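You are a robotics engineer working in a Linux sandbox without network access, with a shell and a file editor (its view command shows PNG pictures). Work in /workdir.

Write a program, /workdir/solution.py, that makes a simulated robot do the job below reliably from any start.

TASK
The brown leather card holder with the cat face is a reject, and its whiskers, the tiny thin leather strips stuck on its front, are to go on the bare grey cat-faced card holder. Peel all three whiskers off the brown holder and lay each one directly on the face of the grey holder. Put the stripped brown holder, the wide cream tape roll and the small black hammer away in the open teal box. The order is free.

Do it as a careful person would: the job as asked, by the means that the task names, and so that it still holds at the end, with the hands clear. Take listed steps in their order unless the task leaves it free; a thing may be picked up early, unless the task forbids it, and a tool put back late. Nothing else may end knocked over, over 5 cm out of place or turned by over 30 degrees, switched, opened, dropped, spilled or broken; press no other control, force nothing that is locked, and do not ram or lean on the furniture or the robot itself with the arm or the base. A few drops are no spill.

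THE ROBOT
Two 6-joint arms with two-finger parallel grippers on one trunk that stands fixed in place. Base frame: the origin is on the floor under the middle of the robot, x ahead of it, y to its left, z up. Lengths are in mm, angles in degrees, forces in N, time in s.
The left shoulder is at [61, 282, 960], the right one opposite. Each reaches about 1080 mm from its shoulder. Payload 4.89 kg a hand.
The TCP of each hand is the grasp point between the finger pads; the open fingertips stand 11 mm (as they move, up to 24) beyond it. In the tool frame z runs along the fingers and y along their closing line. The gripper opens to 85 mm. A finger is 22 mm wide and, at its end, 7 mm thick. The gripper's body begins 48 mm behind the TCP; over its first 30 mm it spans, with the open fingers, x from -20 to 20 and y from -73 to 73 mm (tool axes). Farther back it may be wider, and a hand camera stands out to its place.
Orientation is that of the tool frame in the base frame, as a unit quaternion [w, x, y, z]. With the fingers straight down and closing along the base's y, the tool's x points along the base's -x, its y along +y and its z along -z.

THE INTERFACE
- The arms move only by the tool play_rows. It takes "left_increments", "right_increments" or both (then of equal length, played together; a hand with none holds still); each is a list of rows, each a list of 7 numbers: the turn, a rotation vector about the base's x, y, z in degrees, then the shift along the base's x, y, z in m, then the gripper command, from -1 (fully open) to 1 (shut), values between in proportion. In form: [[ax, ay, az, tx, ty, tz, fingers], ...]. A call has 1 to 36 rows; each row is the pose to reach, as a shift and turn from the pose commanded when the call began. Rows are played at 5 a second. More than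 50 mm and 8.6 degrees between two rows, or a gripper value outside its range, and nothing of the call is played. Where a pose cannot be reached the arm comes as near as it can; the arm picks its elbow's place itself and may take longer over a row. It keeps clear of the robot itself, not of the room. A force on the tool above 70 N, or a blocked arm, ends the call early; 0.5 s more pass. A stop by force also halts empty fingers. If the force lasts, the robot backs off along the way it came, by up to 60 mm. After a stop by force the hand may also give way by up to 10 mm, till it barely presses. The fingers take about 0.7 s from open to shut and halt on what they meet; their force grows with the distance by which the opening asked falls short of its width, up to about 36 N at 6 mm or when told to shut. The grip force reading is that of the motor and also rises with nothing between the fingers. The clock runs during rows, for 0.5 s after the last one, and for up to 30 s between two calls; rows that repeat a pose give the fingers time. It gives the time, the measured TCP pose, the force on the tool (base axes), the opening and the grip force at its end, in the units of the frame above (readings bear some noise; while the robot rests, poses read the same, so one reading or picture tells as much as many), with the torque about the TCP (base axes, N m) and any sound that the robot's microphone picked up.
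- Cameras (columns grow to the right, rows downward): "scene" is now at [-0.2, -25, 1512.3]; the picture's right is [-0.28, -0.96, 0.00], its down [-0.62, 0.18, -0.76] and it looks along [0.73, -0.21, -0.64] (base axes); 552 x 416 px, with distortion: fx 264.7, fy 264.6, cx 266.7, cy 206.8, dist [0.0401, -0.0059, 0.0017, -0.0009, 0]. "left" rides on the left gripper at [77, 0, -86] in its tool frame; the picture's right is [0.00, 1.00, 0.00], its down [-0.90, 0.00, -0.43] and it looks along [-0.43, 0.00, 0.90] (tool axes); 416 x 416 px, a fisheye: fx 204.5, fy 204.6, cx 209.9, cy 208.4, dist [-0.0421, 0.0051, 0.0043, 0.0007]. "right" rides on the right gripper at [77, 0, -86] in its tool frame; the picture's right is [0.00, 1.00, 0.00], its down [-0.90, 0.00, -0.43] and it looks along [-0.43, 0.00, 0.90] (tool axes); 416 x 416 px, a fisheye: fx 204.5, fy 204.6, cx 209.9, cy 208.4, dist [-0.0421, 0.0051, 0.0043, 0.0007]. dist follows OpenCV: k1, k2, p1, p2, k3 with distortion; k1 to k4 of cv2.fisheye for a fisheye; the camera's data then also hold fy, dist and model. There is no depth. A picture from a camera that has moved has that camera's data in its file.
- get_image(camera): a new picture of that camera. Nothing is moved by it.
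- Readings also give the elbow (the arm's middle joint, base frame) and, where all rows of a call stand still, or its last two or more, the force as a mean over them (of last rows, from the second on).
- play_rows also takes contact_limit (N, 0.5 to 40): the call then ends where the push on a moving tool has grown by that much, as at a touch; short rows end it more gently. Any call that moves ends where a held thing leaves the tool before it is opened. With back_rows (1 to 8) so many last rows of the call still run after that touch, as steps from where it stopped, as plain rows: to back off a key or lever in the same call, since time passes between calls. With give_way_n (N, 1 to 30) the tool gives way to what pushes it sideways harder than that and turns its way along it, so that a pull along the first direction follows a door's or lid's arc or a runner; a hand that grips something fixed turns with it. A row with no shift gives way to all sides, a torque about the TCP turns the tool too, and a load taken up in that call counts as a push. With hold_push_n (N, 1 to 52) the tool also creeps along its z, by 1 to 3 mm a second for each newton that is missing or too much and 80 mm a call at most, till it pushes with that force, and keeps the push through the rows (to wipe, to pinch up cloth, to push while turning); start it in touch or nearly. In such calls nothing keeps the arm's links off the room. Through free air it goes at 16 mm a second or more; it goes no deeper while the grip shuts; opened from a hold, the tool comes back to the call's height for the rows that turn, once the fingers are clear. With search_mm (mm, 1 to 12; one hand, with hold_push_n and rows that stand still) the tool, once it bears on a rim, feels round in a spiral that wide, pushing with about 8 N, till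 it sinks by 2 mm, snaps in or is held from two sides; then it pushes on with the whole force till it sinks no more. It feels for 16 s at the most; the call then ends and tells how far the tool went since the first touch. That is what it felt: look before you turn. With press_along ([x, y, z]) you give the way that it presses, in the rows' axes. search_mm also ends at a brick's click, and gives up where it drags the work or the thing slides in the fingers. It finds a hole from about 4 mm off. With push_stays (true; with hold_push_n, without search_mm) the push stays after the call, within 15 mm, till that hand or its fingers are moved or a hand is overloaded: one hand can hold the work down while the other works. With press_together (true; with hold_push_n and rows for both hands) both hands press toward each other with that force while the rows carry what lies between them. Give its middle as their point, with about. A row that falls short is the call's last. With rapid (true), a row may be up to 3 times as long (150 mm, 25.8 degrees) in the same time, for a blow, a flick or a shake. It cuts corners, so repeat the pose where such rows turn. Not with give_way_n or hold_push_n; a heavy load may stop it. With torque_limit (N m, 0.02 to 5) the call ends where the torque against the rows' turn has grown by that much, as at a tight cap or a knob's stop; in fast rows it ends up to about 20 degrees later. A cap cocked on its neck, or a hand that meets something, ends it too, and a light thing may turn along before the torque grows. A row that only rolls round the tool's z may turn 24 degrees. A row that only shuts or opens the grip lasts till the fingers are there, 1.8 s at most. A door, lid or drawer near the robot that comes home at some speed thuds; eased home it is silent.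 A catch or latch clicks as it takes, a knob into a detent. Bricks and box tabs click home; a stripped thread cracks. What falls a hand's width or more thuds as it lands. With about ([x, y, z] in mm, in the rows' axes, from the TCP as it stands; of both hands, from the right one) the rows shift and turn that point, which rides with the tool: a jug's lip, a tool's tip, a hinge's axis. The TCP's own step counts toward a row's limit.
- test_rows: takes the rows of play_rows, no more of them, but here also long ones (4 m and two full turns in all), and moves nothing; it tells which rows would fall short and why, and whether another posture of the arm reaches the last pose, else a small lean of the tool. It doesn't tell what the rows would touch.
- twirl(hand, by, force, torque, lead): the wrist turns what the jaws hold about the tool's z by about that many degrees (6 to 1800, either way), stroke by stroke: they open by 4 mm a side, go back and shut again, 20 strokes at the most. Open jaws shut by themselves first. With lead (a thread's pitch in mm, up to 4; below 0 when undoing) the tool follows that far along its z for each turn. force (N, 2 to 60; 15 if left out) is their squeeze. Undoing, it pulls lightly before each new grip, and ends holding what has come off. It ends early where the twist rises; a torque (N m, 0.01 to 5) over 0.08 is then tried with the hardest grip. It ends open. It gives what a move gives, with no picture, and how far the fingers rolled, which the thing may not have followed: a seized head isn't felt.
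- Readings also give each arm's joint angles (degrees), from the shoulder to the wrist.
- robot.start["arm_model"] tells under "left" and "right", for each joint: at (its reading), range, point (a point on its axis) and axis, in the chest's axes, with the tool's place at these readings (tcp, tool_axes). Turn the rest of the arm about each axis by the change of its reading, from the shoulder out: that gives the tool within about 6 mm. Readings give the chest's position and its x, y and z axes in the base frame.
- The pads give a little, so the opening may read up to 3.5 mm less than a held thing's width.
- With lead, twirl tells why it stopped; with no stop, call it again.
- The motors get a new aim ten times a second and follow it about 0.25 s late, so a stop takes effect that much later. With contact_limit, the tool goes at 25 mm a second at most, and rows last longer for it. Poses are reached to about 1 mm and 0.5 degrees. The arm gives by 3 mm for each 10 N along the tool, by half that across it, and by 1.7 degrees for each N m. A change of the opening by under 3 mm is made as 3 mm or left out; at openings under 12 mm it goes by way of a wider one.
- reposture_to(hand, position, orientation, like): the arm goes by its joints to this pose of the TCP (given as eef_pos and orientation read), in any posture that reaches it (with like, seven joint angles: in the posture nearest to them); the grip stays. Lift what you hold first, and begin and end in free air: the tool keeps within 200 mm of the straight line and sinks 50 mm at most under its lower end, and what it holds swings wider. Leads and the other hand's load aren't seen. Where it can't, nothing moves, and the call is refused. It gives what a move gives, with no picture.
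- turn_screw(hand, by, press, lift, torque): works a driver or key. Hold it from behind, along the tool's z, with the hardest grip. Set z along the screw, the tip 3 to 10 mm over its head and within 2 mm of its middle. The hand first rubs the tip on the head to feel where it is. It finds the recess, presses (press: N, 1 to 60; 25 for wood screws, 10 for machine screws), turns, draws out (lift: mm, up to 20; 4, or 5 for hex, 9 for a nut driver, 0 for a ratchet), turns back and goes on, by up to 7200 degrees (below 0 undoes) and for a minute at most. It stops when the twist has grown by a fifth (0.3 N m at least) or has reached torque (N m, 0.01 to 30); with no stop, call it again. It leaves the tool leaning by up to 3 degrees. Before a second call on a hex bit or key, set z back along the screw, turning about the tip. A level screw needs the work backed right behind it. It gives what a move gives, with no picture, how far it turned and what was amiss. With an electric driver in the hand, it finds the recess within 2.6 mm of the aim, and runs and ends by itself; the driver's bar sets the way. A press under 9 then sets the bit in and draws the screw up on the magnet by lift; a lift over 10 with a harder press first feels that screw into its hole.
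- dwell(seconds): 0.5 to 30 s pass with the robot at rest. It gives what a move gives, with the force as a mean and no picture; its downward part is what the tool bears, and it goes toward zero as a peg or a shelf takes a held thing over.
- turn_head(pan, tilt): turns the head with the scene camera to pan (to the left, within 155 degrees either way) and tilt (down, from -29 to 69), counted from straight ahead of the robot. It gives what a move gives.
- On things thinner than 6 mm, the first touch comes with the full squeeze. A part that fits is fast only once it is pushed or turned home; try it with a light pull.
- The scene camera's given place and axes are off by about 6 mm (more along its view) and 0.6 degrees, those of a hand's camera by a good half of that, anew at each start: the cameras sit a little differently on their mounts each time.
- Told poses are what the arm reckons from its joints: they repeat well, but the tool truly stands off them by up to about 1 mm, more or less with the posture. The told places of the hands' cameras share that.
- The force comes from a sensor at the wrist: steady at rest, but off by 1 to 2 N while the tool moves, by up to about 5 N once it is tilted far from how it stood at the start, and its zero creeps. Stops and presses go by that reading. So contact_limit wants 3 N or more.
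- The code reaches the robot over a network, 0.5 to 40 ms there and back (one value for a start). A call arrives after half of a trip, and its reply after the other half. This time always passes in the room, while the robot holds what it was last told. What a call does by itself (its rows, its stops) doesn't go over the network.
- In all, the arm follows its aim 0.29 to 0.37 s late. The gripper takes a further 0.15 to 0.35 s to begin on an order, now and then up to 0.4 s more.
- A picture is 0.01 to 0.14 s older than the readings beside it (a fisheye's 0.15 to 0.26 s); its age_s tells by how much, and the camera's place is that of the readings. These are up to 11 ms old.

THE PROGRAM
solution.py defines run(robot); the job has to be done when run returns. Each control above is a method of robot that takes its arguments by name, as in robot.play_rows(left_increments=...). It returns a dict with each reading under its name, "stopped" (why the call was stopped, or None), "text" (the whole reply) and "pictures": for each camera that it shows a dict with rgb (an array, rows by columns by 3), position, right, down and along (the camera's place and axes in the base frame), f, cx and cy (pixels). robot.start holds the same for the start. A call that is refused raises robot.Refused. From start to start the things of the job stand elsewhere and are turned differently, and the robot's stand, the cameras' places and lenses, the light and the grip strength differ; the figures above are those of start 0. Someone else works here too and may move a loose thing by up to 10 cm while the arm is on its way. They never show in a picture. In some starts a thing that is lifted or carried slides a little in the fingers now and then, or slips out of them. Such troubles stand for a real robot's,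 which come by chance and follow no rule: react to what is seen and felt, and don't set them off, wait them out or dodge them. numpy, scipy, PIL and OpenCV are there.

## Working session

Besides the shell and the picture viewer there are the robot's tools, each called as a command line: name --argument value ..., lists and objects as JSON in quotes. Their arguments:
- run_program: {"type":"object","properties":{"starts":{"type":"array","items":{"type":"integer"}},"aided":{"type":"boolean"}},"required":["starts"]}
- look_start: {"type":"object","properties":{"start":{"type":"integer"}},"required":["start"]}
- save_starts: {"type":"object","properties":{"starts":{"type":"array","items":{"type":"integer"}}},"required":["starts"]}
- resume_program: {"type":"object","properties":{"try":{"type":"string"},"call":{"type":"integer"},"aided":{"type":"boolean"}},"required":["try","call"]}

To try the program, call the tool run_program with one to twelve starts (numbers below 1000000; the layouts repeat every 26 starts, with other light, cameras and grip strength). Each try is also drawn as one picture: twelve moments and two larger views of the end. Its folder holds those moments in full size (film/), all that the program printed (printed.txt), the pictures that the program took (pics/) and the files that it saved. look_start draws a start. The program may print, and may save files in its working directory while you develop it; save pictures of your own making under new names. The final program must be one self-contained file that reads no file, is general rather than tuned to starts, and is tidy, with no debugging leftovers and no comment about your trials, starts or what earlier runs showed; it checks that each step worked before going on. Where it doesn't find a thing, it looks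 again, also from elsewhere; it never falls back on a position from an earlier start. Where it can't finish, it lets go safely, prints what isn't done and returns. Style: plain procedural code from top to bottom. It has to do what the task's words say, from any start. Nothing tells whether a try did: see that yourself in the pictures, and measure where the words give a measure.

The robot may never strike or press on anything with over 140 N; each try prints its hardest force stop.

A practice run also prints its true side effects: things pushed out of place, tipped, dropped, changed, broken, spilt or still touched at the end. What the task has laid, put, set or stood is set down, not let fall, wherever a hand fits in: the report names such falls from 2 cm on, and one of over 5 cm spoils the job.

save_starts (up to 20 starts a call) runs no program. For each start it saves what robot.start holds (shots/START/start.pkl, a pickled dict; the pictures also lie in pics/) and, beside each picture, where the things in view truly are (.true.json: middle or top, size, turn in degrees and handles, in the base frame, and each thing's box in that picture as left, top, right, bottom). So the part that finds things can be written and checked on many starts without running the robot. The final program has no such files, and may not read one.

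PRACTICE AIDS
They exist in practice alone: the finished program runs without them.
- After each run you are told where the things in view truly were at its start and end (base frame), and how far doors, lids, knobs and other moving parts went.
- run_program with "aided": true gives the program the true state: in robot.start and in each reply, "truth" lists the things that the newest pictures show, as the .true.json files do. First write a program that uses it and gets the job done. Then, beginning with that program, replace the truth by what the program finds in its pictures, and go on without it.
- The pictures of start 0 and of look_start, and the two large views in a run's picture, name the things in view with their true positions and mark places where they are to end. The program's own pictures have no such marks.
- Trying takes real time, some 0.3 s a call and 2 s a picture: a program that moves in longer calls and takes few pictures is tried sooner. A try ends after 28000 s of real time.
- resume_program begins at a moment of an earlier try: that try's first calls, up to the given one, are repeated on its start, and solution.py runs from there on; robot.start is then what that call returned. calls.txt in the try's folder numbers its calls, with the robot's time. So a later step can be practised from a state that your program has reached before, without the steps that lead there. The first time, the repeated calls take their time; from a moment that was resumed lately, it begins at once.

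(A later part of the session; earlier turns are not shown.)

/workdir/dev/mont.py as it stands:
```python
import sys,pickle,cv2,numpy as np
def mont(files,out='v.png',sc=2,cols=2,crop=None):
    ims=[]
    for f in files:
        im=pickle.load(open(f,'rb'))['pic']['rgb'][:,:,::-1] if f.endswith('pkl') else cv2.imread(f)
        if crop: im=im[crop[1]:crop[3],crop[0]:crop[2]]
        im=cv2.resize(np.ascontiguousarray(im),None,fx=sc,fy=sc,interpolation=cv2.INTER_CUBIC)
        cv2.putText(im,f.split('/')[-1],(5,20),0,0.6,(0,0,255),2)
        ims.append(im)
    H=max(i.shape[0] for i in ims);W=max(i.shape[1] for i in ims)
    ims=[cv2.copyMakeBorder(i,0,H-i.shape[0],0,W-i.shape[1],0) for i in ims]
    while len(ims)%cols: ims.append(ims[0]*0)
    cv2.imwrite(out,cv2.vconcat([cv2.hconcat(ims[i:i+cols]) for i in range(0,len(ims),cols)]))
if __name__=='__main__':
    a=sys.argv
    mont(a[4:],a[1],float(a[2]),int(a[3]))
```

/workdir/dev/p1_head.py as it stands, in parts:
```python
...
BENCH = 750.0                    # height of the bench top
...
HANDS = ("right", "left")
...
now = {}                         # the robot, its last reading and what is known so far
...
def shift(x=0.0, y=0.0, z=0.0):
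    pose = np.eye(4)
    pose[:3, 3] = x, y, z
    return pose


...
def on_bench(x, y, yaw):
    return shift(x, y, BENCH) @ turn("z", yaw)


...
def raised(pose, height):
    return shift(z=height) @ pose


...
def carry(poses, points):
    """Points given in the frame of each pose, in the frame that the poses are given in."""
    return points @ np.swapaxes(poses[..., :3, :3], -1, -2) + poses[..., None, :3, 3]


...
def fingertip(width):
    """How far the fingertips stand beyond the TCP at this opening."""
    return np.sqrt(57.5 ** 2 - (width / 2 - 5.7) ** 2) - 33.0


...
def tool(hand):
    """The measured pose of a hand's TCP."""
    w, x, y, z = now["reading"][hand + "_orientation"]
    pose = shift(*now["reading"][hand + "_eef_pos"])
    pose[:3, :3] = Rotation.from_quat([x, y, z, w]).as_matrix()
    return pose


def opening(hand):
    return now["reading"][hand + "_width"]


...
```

View /workdir/v.png

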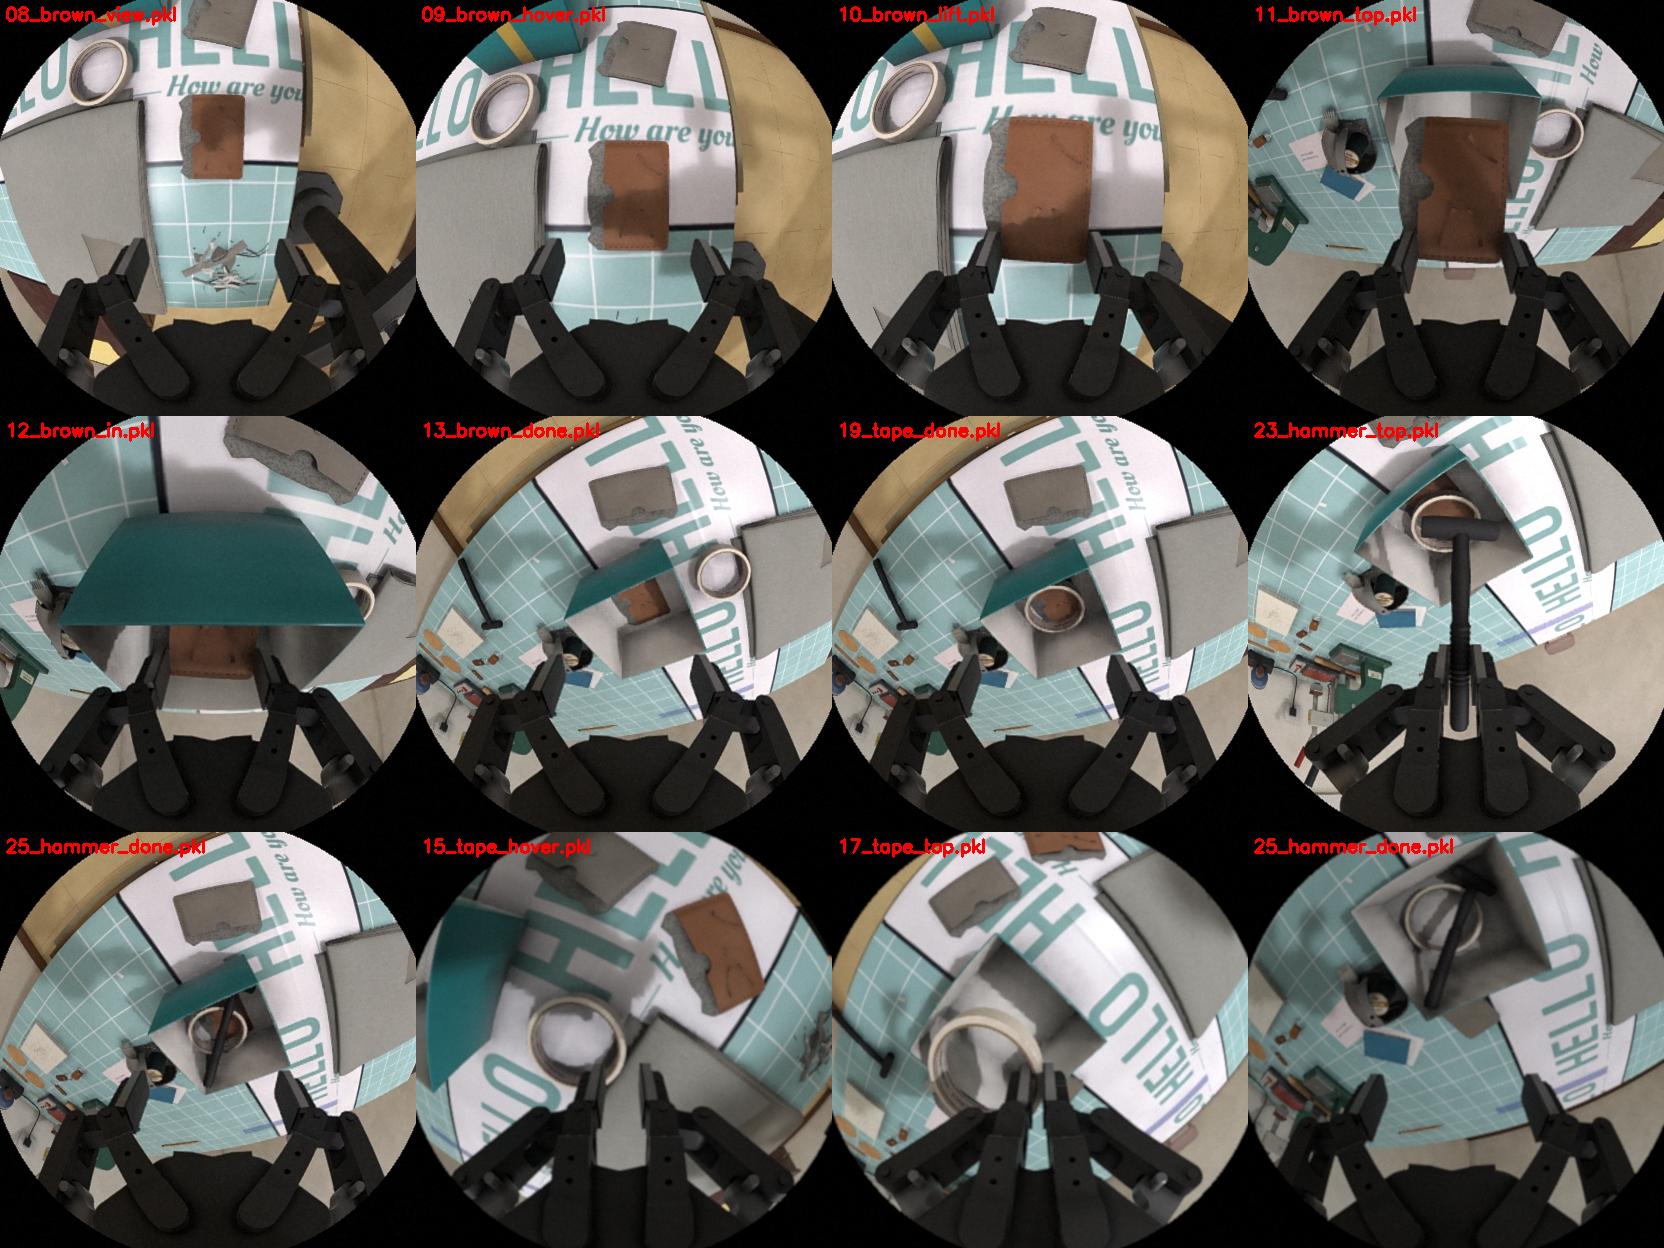

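```bash
cd /workdir; cat > dev/p2a_cam.py <<'EOF'


# ---------------------------------------------------------------- cameras

def as_view(camera, picture):
    """A picture with its camera's told pose and a mask of the pixels that show the room."""
    told = shift(*picture["position"])
    told[:3, :3] = Rotation.from_matrix(np.stack([picture["right"], picture["down"], picture["along"]], 1)).as_matrix()
    rgb = np.asarray(picture["rgb"], np.float32)
    clear = np.ones(rgb.shape[:2], np.uint8)
    if camera in HANDS:
        clear[:] = 0
        cv2.circle(clear, (round(picture["cx"]), round(picture["cy"])), round(0.49 * len(clear)), 1, -1)
    view = dict(camera=camera, told=told, rgb=rgb, clear=clear, fisheye=picture["model"] == "fisheye",
                focal=np.array([picture["f"], picture["fy"]]), middle=np.array([picture["cx"], picture["cy"]]),
                bend=np.asarray(picture["dist"], float))
    if camera in HANDS:
        hide_own_hand(view)
    return view


def hide_own_hand(view):
    width = opening(view["camera"])
    tip, half = fingertip(width), width / 2
    outline = [(-11, half - 1, tip + 1), (11, half - 1, tip + 1), (11, half + 9, tip + 1), (11, half + 15, tip - 34),
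               (14, half + 34, tip - 50), (14, 76, -90), (30, 0, -75), (30, 0, -58), (20, max(half - 8, 0), tip - 50),
               (-11, half - 1, tip - 40)]
    for side in (1, -1):
        corners = np.array(outline) * (1, side, 1)
        edge = np.concatenate([np.linspace(a, b, 8) for a, b in zip(corners, np.roll(corners, -1, 0))])
        hull = pixels(view, carry(tool(view["camera"]), edge))
        cv2.fillPoly(view["clear"], [np.round(hull).astype(np.int32)], 0)
    view["clear"][round(0.77 * len(view["clear"])):] = 0
    view["clear"] = cv2.erode(view["clear"], np.ones((9, 9), np.uint8))


def camera_pose(view, mount=None):
    """Where the camera truly stood: its told pose, corrected by how it sits on its mount."""
    return view["told"] @ (now["mount"].get(view["camera"], np.eye(4)) if mount is None else mount)


def pixels(view, points):
    pose, k = camera_pose(view), view["bend"]
    local = (points - pose[:3, 3]) @ pose[:3, :3]
    x, y, z = local[..., 0], local[..., 1], local[..., 2]
    if view["fisheye"]:
        off = np.hypot(x, y) + 1e-9
        angle = np.arctan2(off, z)
        t = angle * angle
        scale = angle * (1 + t * (k[0] + t * (k[1] + t * (k[2] + t * k[3])))) / off
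        flat = np.stack([x * scale, y * scale], -1)
    else:
        z = np.maximum(z, 0.4 * np.hypot(x, y) + 1e-9)
        x, y = x / z, y / z
        t = x * x + y * y
        scale = 1 + t * (k[0] + t * (k[1] + t * k[4]))
        flat = np.stack([x * scale + 2 * k[2] * x * y + k[3] * (t + 2 * x * x),
                         y * scale + k[2] * (t + 2 * y * y) + 2 * k[3] * x * y], -1)
    return flat * view["focal"] + view["middle"]


def sample(image, spots, border=cv2.BORDER_CONSTANT):
    """The image's values at these pixel places, whatever the shape of their array."""
    flat = spots.reshape(-1, 2).astype(np.float32)
    padded = np.concatenate([flat, np.zeros((-len(flat) % 1024, 2), np.float32)]).reshape(-1, 1024, 2)
    values = cv2.remap(image, padded, None, cv2.INTER_LINEAR, borderMode=border)
    return values.reshape(-1, *image.shape[2:])[:len(flat)].reshape(*spots.shape[:-1], *image.shape[2:])


def grid(frame, half_x, half_y, cell):
    """Points that cover a frame's plane, rows along its y and columns along its x."""
    xs, ys = (np.arange(-round(half / cell), round(half / cell) + 1) * cell for half in (half_x, half_y))
    return frame[:3, 3] + xs[None, :, None] * frame[:3, 0] + ys[:, None, None] * frame[:3, 1]


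def top_down(view, points):
    """The picture redrawn on a grid of points, and which of them it shows."""
    spots = pixels(view, points)
    return sample(view["rgb"], spots), sample(view["clear"], spots) > 0


def contrast(rgb):
    """Fine detail of a picture as 8-bit grey, whatever the light on it."""
    level = cv2.GaussianBlur(np.log(rgb[..., 0] + 8.0), (0, 0), 1.0)
    return np.clip(128 + 250 * (level - cv2.GaussianBlur(level, (0, 0), 8.0)), 0, 255).astype(np.uint8)


def shared_marks(first, second):
    """Marks on the bench that two views both show, as the points where each of them sees them."""
    eyes = [camera_pose(view)[:3, 3] for view in (first, second)]
    points = grid(shift(*((eyes[0] + eyes[1]) / 2)[:2], BENCH), 280, 280, 1.25)
    (a, seen_a), (b, seen_b) = top_down(first, points), top_down(second, points)
    usable = seen_a & seen_b
    for eye in eyes:
        usable &= np.linalg.norm(points - eye, axis=-1) < 2.2 * (eye[2] - BENCH)
    usable = cv2.erode(usable.astype(np.uint8), np.ones((19, 19), np.uint8))
    a, b = contrast(a), contrast(b)
    here = cv2.goodFeaturesToTrack(a, 250, 0.05, 8, mask=usable, blockSize=7)
    if here is None:
        return np.zeros((0, 3)), np.zeros((0, 3))
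    there, found, misfit = cv2.calcOpticalFlowPyrLK(a, b, here, None, winSize=(19, 19), maxLevel=2)
    back = cv2.calcOpticalFlowPyrLK(b, a, there, None, winSize=(19, 19), maxLevel=2)[0]
    good = ((found[:, 0] > 0) & (misfit[:, 0] < 22) & (np.linalg.norm(back - here, axis=-1)[:, 0] < 0.5)
            & (np.linalg.norm(there - here, axis=-1)[:, 0] < 18))
    return [points[0, 0] + 1.25 * np.pad(spots[good, 0], ((0, 0), (0, 1))) for spots in (here, there)]


def as_mount(numbers):
    mount = shift(*numbers[:3])
    mount[:3, :3] = Rotation.from_rotvec(numbers[3:], degrees=True).as_matrix()
    return mount


def calibrate(views):
    """Finds how a hand's camera sits on its mount, so that its views agree on the marks of the bench."""
    numbers = np.zeros(6)
    for slack in (2.0, 0.6):
        pairs = []
        for pair in itertools.combinations(views, 2):
            pairs.append([(view, (marks - camera_pose(view)[:3, 3]) @ camera_pose(view)[:3, :3])
                          for view, marks in zip(pair, shared_marks(*pair))])

        def gaps(numbers):
            ends = []
            for view, rays in itertools.chain(*pairs):
                pose = camera_pose(view, as_mount(numbers))
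                rays = rays @ pose[:3, :3].T
                ends.append(pose[:2, 3] + rays[:, :2] * (BENCH - pose[2, 3]) / rays[:, 2:])
            return np.concatenate([a - b for a, b in zip(ends[::2], ends[1::2])])

        numbers = least_squares(lambda n: np.r_[gaps(n).ravel(), n[:3] / 4.0, n[3:] / 0.4], numbers,
                                loss="cauchy", f_scale=slack).x
        now["mount"][views[0]["camera"]] = as_mount(numbers)
    agree = np.linalg.norm(gaps(numbers), axis=1)
    now["dbg"] = numbers, agree
    return np.sum(agree < 1.5) >= 40
EOF
cat > dev/lib.py <<'EOF'
import glob,pickle,time,json,os,sys
for f in sorted(glob.glob('/workdir/dev/p[123]*.py')): exec(open(f).read())
now['mount']={}
NAMES={'brown':'brown cat holder','grey':'cat card holder','tape':'double-sided tape roll','hammer':'small hammer','box':'gift box'}
def load(f):
    d=pickle.load(open(f,'rb')); h=d['hand']
    if h in HANDS:
        q=Rotation.from_matrix(d['tool'][:3,:3]).as_quat()
        now['reading']={h+'_eef_pos':d['tool'][:3,3],h+'_orientation':[q[3],*q[:3]],h+'_width':d['width']}
    v=as_view(h,d['pic']); v['truth']=d['truth']; v['file']=f; v['tool']=d['tool']; return v
def truth(v,k):
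    for t in v['truth'] or []:
        if t['name']==NAMES[k]: return on_bench(*t.get('centre',t.get('top'))[:2],t['yaw'])
def bgr(im,gain=1): return np.ascontiguousarray(np.clip(im*gain,0,255).astype(np.uint8)[...,::-1])
def tile(ims,cols,out='v.png',sc=1):
    ims=[cv2.resize(i if i.ndim==3 else cv2.cvtColor(i,cv2.COLOR_GRAY2BGR),None,fx=sc,fy=sc,interpolation=cv2.INTER_CUBIC) for i in ims]
    H=max(i.shape[0] for i in ims);W=max(i.shape[1] for i in ims)
    ims=[cv2.copyMakeBorder(i,0,H-i.shape[0],0,W-i.shape[1],0) for i in ims]
    while len(ims)%cols: ims.append(ims[0]*0)
    cv2.imwrite(out,cv2.vconcat([cv2.hconcat(ims[i:i+cols]) for i in range(0,len(ims),cols)]))
np.set_printoptions(precision=2,suppress=True,linewidth=160)
EOF
cat > dev/t_cal.py <<'EOF'
exec(open('dev/lib.py').read())
ims=[];ms=[]
for R in ['runs/007_start8','runs/007_start20']:
    fs=sorted(glob.glob(R+'/*.pkl'))
    for sel in (fs[:3],fs[:4],fs[:3]+fs[7:9]+[fs[12]]):
        now['mount']={}; V=[load(f) for f in sel]
        t=time.time();ok=calibrate(V);n,a=now['dbg'];print(ok,n,len(a),np.percentile(a,[25,50,75]),time.time()-t)
    now['mount']={}; calibrate([load(f) for f in fs[:3]])
    for f in fs[3:7]:
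        v=load(f); im,ok=top_down(v,grid(raised(truth(v,'brown'),4.5),60,45,0.3)); im=bgr(im,1.6)[::-1].copy()
        cv2.rectangle(im,(30,25),(370,275),(0,255,0),1); ims.append(im)
    for f in (fs[0],fs[8],fs[14],fs[20]):
        v=load(f); im=bgr(v['rgb'],1.5); im[...,2]=np.where(v['clear'],im[...,2],160); ms.append(im)
tile(ims+ms[:4],4)
EOF
python3 dev/t_cal.py
```

```text
True [ 2.63  0.85 -0.83  0.14  0.22  0.15] 245 [0.21 0.5  1.18] 1.1920266151428223
True [ 2.67 -0.39  1.97  0.13  0.22  0.13] 276 [0.29 0.56 1.12] 1.6106717586517334
True [2.53 0.8  1.08 0.26 0.24 0.11] 689 [0.27 0.49 0.98] 3.2073564529418945
True [-0.39  0.69 -8.92 -0.11 -0.22 -0.2 ] 226 [0.19 0.42 0.94] 0.7385146617889404
True [-0.33  0.12 -8.1  -0.15 -0.23 -0.23] 279 [0.24 0.51 1.03] 1.8675909042358398
True [-0.54  0.25 -7.5  -0.08 -0.14 -0.37] 815 [0.28 0.48 0.92] 4.121891736984253
```

View /workdir/v.png

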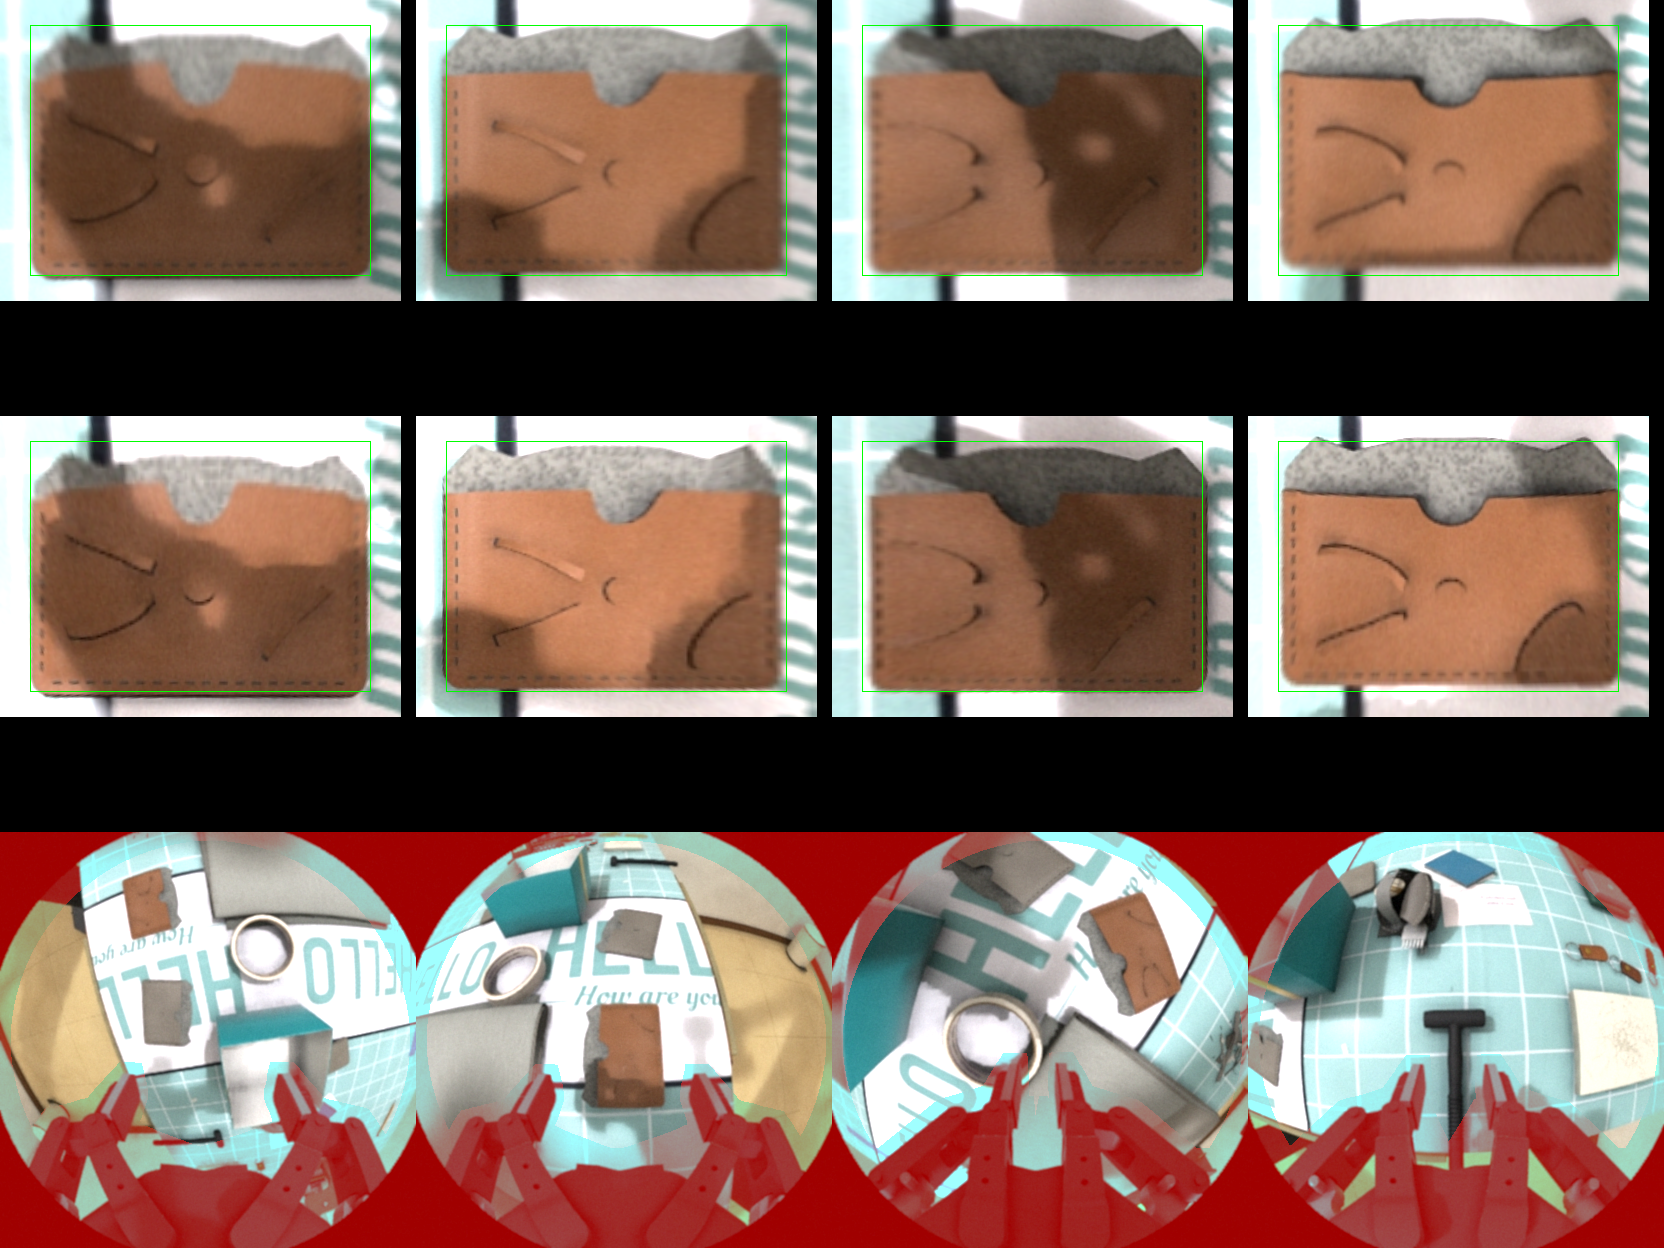

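```bash
cd /workdir; cat >> dev/lib.py <<'EOF'
def start_views(s):
    d=pickle.load(open(f'/workdir/shots/{s}/start.pkl','rb')); now['reading']=d
    T={}
    for c in ['scene','left','right']:
        for t in json.load(open(f'/workdir/shots/{s}/pics/000_{c}.true.json'))['things']:
            for k,n in NAMES.items():
                if t['name']==n: T[k]=on_bench(*t.get('centre',t.get('top'))[:2],t['yaw'])
    return [as_view(c,d['pictures'][c]) for c in ('scene','left','right')],T
EOF
cat > dev/t_col.py <<'EOF'
exec(open('dev/lib.py').read())
A={}
for s in range(26):
    V,T=start_views(s); B=T['brown']
    for v in V:
        if v['camera']=='scene' and s==3: continue
        regs={'brown':grid(B@shift(0,-12,4),35,15,2),'grey':grid(T['grey']@shift(0,-12,4),35,15,2),'white':grid(B@shift(15,-75),25,12,2),'teal':grid(B@shift(-95,-50),25,25,2),'sheet':grid(B@shift(-50,200,10),30,30,2),'hammer':grid(T['hammer']@shift(-72,0,12),2,15,1),'floor':grid(B@shift(100,-250),30,30,2)}
        row={}
        for k,g in regs.items():
            im,ok=top_down(v,g)
            if ok.mean()>0.95:
                m=np.median(im[ok],0)+1; row[k]=np.array([np.log(m[0]/m[1]),np.log(m[2]/m[1]),np.log(m[1])])
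        for k in row:
            A.setdefault(k,[]).append(row[k])
            if 'white' in row: A.setdefault(k+'-w',[]).append(row[k]-row['white'])
for k in sorted(A):
    a=np.array(A[k]);print(k.ljust(9),len(a),*[np.percentile(a[:,i],[2,50,98]) for i in range(3)])
EOF
python3 dev/t_col.py; python3 dev/mont.py v.png 1.0 4 runs/007_start20/0[123]*.pkl runs/007_start20/*{tape_view,hammer_view}.pkl runs/007_start8/0[23]*.pkl runs/007_start8/*tape_view.pkl
```

```text
brown     77 [0.26 0.38 0.45] [-0.43 -0.33 -0.21] [3.97 4.45 4.76]
brown-w   77 [0.29 0.35 0.41] [-0.37 -0.32 -0.22] [-1.11 -0.92 -0.67]
floor     76 [0.05 0.16 0.23] [-0.47 -0.39 -0.18] [4.12 4.74 5.12]
floor-w   76 [0.04 0.13 0.2 ] [-0.44 -0.37 -0.16] [-1.04 -0.59 -0.09]
grey      74 [-0.01  0.08  0.15] [-0.2  -0.12 -0.04] [4.21 4.69 4.94]
grey-w    74 [0.03 0.04 0.11] [-0.15 -0.11 -0.04] [-0.91 -0.7  -0.42]
hammer    65 [-0.27 -0.12 -0.02] [-0.13 -0.03  0.05] [3.47 3.92 5.13]
hammer-w  65 [-0.27 -0.16 -0.05] [-0.1  -0.01  0.04] [-1.9  -1.36 -0.03]
sheet     76 [-0.07  0.02  0.09] [-0.14 -0.07 -0.01] [4.86 5.1  5.25]
sheet-w   76 [-0.03 -0.02  0.04] [-0.11 -0.05 -0.02] [-0.4  -0.24 -0.04]
teal      75 [-0.26 -0.18 -0.08] [-0.1  -0.04  0.03] [4.72 5.2  5.51]
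teal-w    75 [-0.24 -0.21 -0.1 ] [-0.06 -0.03  0.02] [-0.44 -0.18  0.12]
white     77 [-0.05  0.03  0.1 ] [-0.07 -0.02  0.04] [4.99 5.33 5.54]
white-w   77 [0. 0. 0.] [0. 0. 0.] [0. 0. 0.]
```

View /workdir/v.png

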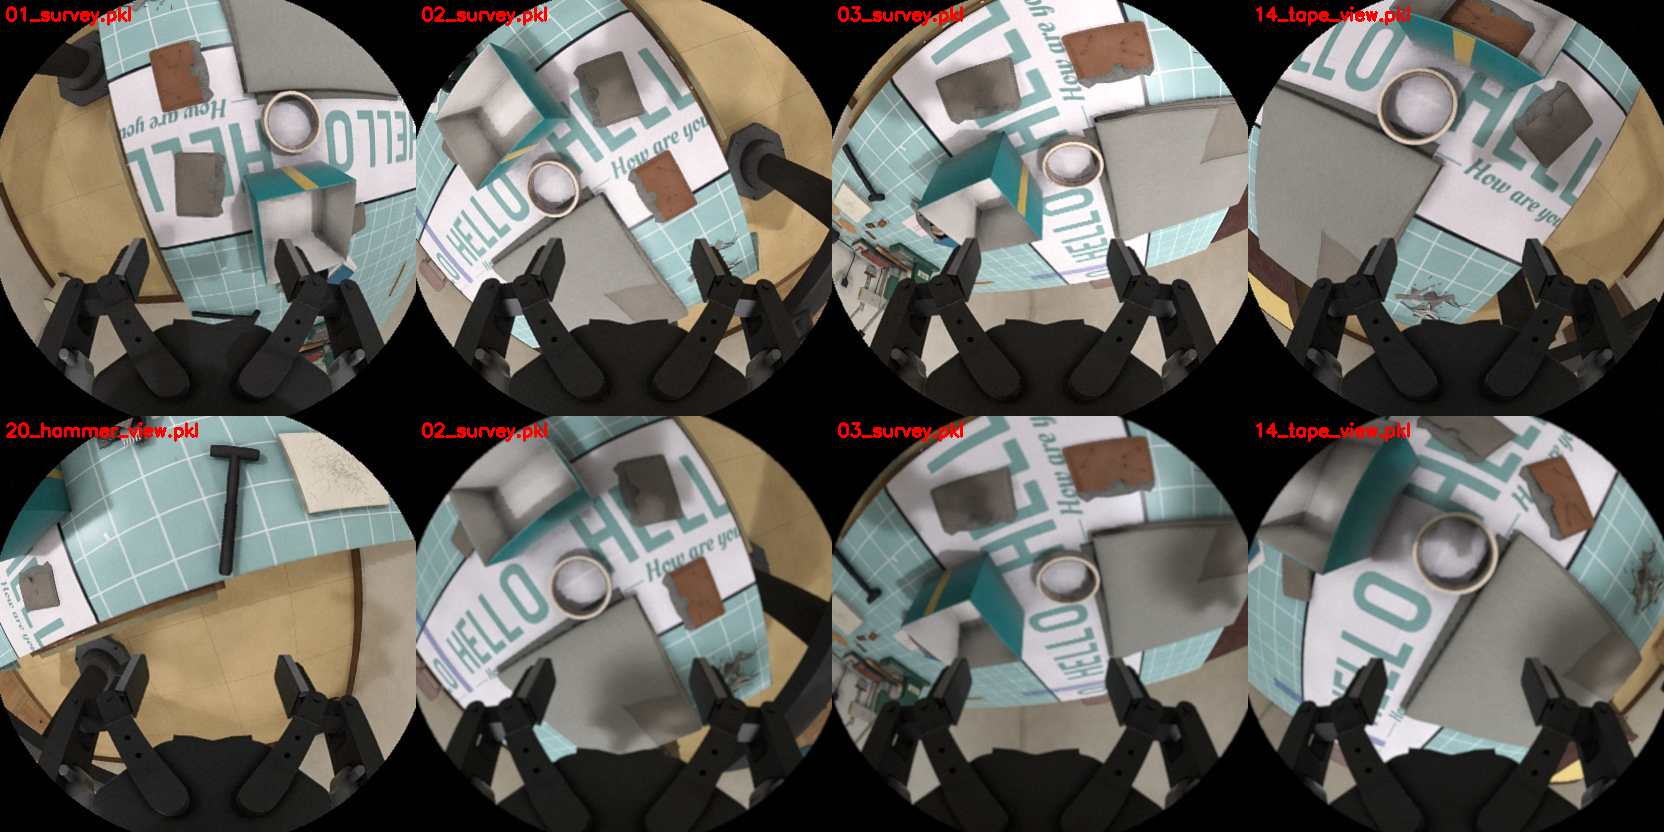

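```bash
cd /workdir; ls; ls dev runs; cat dev/p1_head.py
```

```text
dev
pics
runs
shots
solution.py
start0
v.png
v2.png
dev:
base.py
cam.py
e1.py
e2.py
e3.py
e4.py
e5.py
lib.py
mont.py
p1_head.py
p2a_cam.py
p3_plan.py
p4_truthjob.py
t_cal.py
t_col.py
t_kin.py
t_plan.py

runs:
003_start0
004_start0
005_start0
006_start0
007_start20
007_start8
008_start18
"""Moves the three whiskers from the brown card holder to the grey one, then puts
the brown holder, the tape roll and the hammer into the teal box.

Lengths are in mm and angles in degrees. A pose is a 4 x 4 matrix in the base frame.
"""
import itertools

import cv2
import numpy as np
from scipy.optimize import least_squares
from scipy.spatial.transform import Rotation

# The bench and the things on it.
BENCH = 750.0                    # height of the bench top
FACE = 4.5                       # a card holder's face over the bench
HOLDER_LENGTH, HOLDER_WIDTH = 102.0, 75.0
WHISKER_LENGTH = 26.0
TAPE_OUTER, TAPE_INNER, TAPE_HEIGHT = 44.0, 38.5, 19.0
HAMMER_LENGTH, HEAD_LENGTH, HEAD_THICKNESS = 160.0, 55.0, 17.0
BOX_INNER, BOX_OUTER, BOX_FLOOR, BOX_RIM = 62.0, 65.5, 4.0, 97.0

# The arms: an elbow arm with an offset wrist.
HANDS = ("right", "left")
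SIDE = {"left": 1.0, "right": -1.0}
SHOULDER = {"left": np.array([60.0, 420.0, 960.0]), "right": np.array([60.0, -420.0, 960.0])}
WRIST_ASIDE, WRIST_AHEAD, WRIST_TO_TCP = 133.3, 99.7, 242.1
STRETCH_MIN, STRETCH_MAX, TWIST_MAX = 150.0, 806.0, 171.0
CAMERA_IN_TOOL = np.array([77.0, 0.0, -86.0])
OPEN = 85.0
TRAVEL = BENCH + 170.0           # TCP height at which an empty hand clears everything nearby

UP = np.array([0.0, 0.0, 1.0])
now = {}                         # the robot, its last reading and what is known so far


class Trouble(Exception):
    """A step that could not be carried out."""


# ---------------------------------------------------------------- poses

def shift(x=0.0, y=0.0, z=0.0):
    pose = np.eye(4)
    pose[:3, 3] = x, y, z
    return pose


def turn(axis, angle):
    pose = np.eye(4)
    i, j = {"x": (1, 2), "y": (2, 0), "z": (0, 1)}[axis]
    c, s = np.cos(np.radians(angle)), np.sin(np.radians(angle))
    pose[i, i], pose[i, j], pose[j, i], pose[j, j] = c, -s, s, c
    return pose


def on_bench(x, y, yaw):
    return shift(x, y, BENCH) @ turn("z", yaw)


def yaw_of(pose):
    return np.degrees(np.arctan2(pose[1, 0], pose[0, 0]))


def pointing_down(yaw, pitch=0.0, roll=0.0):
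    """Fingers down, the camera behind them as seen along yaw; pitch swings the fingers ahead."""
    return turn("z", yaw) @ turn("x", roll) @ turn("y", 180.0 - pitch)


def raised(pose, height):
    return shift(z=height) @ pose


def at_height(pose, z):
    return raised(pose, z - pose[2, 3])


def carry(poses, points):
    """Points given in the frame of each pose, in the frame that the poses are given in."""
    return points @ np.swapaxes(poses[..., :3, :3], -1, -2) + poses[..., None, :3, 3]


def unit(vectors):
    return vectors / np.linalg.norm(vectors, axis=-1, keepdims=True)


def apart(a, b):
    return np.linalg.norm(a[:2, 3] - b[:2, 3])


def tilt_of(poses):
    return np.degrees(np.arccos(np.clip(-poses[..., 2, 2], -1.0, 1.0)))


# ---------------------------------------------------------------- the arm's shape

def wrist_axis(hand, position, along):
    """The axis of the last joint but one, and how far the arm is stretched to reach it."""
    wrist = position - WRIST_TO_TCP * along - SHOULDER[hand]
    radius = np.maximum(np.hypot(wrist[..., 0], wrist[..., 1]), WRIST_ASIDE)
    heading = np.arctan2(wrist[..., 1], wrist[..., 0]) + SIDE[hand] * np.arcsin(WRIST_ASIDE / radius)
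    across = np.stack([-np.sin(heading), np.cos(heading), 0.0 * heading], -1)
    axis = unit(np.cross(along, across))
    return axis, np.linalg.norm(wrist + SIDE[hand] * WRIST_ASIDE * across - WRIST_AHEAD * axis, axis=-1)


def posture(hand, poses):
    """The arm's stretch and the twist of its last joint at these tool poses."""
    along, ahead = poses[..., :3, 2], -poses[..., :3, 0]
    axis, stretch = wrist_axis(hand, poses[..., :3, 3], along)
    sine = np.sum(np.cross(ahead, axis) * along, -1)
    return stretch, np.degrees(np.arctan2(sine, np.sum(ahead * axis, -1)))


def reachable(hand, poses, spare=0.0):
    stretch, twist = posture(hand, poses)
    return (stretch > STRETCH_MIN + spare) & (stretch < STRETCH_MAX - spare) & (np.abs(twist) < TWIST_MAX - spare / 2)


def fingertip(width):
    """How far the fingertips stand beyond the TCP at this opening."""
    return np.sqrt(57.5 ** 2 - (width / 2 - 5.7) ** 2) - 33.0


def hand_outline(width):
    """Points on the outside of the fingers, the gripper's body and the camera, in the tool frame."""
    tip, half = fingertip(width), width / 2
    elbow = (14.0, 62.0 + width * 0.08, -64.0 - width * 0.28)
    finger = [(11.0, half + 7.5, tip), (11.0, half + 13.0, tip - 34.0), (14.0, half + 31.5, tip - 50.0), elbow,
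              (14.0, 55.0, -100.0)]
    link = [(20.0, half + 10.0, tip - 42.0), (20.0, 20.0, -66.0), (30.0, 38.0, -66.0), (32.0, 32.0, -240.0)]
    points = []
    for chain in (finger, link):
        for a, b in zip(chain, chain[1:]):
            points += list(np.linspace(a, b, 6))
    points = [p * (sx, sy, 1) for p in points for sx in (1, -1) for sy in (1, -1)]
    for along in (0.0, 0.35):
        points += [CAMERA_IN_TOOL * (1 - along, 1, 1) + corner
                   for corner in itertools.product((-16, 16), (-22, 22), (-30, 10))]
    return np.unique(np.round(points, 1), axis=0)


# ---------------------------------------------------------------- moving

def note(reading):
    now["reading"] = reading
    return reading


def tool(hand):
    """The measured pose of a hand's TCP."""
    w, x, y, z = now["reading"][hand + "_orientation"]
    pose = shift(*now["reading"][hand + "_eef_pos"])
    pose[:3, :3] = Rotation.from_quat([x, y, z, w]).as_matrix()
    return pose


def opening(hand):
    return now["reading"][hand + "_width"]


def play(hand, poses, **options):
    """Plays one call's worth of poses; returns why it stopped, or None."""
    start = now["aim"][hand]
    grip = float(np.clip(1.0 - 2.0 * now["width"][hand] / OPEN, -1.0, 1.0))
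    rows = []
    for pose in poses:
        spin = Rotation.from_matrix(pose[:3, :3] @ start[:3, :3].T).as_rotvec(degrees=True)
        rows.append([*spin.tolist(), *((pose[:3, 3] - start[:3, 3]) / 1000.0).tolist(), grip])
    reading = note(now["robot"].play_rows(**{hand + "_increments": rows}, **options))
    astray = np.linalg.norm(tool(hand)[:3, 3] - poses[-1][:3, 3]) > 4.0
    now["aim"][hand] = tool(hand) if reading["stopped"] or astray or "hold_push_n" in options else poses[-1]
    return reading["stopped"]


def way_between(hand, start, goal):
    """Closely spaced poses along a straight line; a long turn keeps within the last joint's range."""
    t = np.linspace(0.0, 1.0, 400)[:, None]
    poses = np.tile(np.eye(4), (len(t), 1, 1))
    poses[:, :3, 3] = (1 - t) * start[:3, 3] + t * goal[:3, 3]
    first, last = posture(hand, start)[1], posture(hand, goal)[1]
    if abs(last - first) < 45.0:
        spin = Rotation.from_matrix(goal[:3, :3] @ start[:3, :3].T).as_rotvec()
        poses[:, :3, :3] = Rotation.from_rotvec(t * spin).as_matrix() @ start[:3, :3]
    else:
        along = unit((1 - t) * start[:3, 2] + t * goal[:3, 2])
        axis = wrist_axis(hand, poses[:, :3, 3], along)[0]
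        twist = np.radians((1 - t) * first + t * last)
        back = -(np.cos(twist) * axis + np.sin(twist) * np.cross(axis, along))
        poses[:, :3, :3] = np.stack([back, np.cross(along, back), along], -1)
    return poses


def go(hand, *goals, width=None, step=40.0, settle=0, **options):
    """Moves through the goals, at most step mm a row; returns why it stopped, or None."""
    if width is not None:
        now["width"][hand] = width
    rows, start = [], now["aim"][hand]
    for goal in goals:
        poses = way_between(hand, start, goal)
        spins = Rotation.from_matrix(poses[1:, :3, :3] @ np.swapaxes(poses[:-1, :3, :3], 1, 2)).magnitude()
        lengths = np.linalg.norm(np.diff(poses[:, :3, 3], axis=0), axis=1)
        effort = np.cumsum(np.maximum(np.degrees(spins) / 7.5, lengths / step) + 1e-9)
        marks = np.linspace(0.0, effort[-1], int(np.ceil(effort[-1])) + 1)[1:-1]
        rows += list(poses[np.searchsorted(effort, marks) + 1]) + [goal]
        start = goal
    rows += [start] * settle
    for part in np.array_split(np.array(rows), int(np.ceil(len(rows) / 22))):
        stopped = play(hand, part, **options)
        if stopped:
            return stopped
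    return None


def set_fingers(hand, width):
    now["width"][hand] = width
    return play(hand, [now["aim"][hand]] * 6)


def touch(hand, goal, step=1.5, force=3.0):
    """Moves slowly towards the goal; tells whether it met something on the way."""
    return go(hand, goal, step=step, contact_limit=force) is not None


def press(hand, force):
    play(hand, [now["aim"][hand]] * 5, hold_push_n=force)
```

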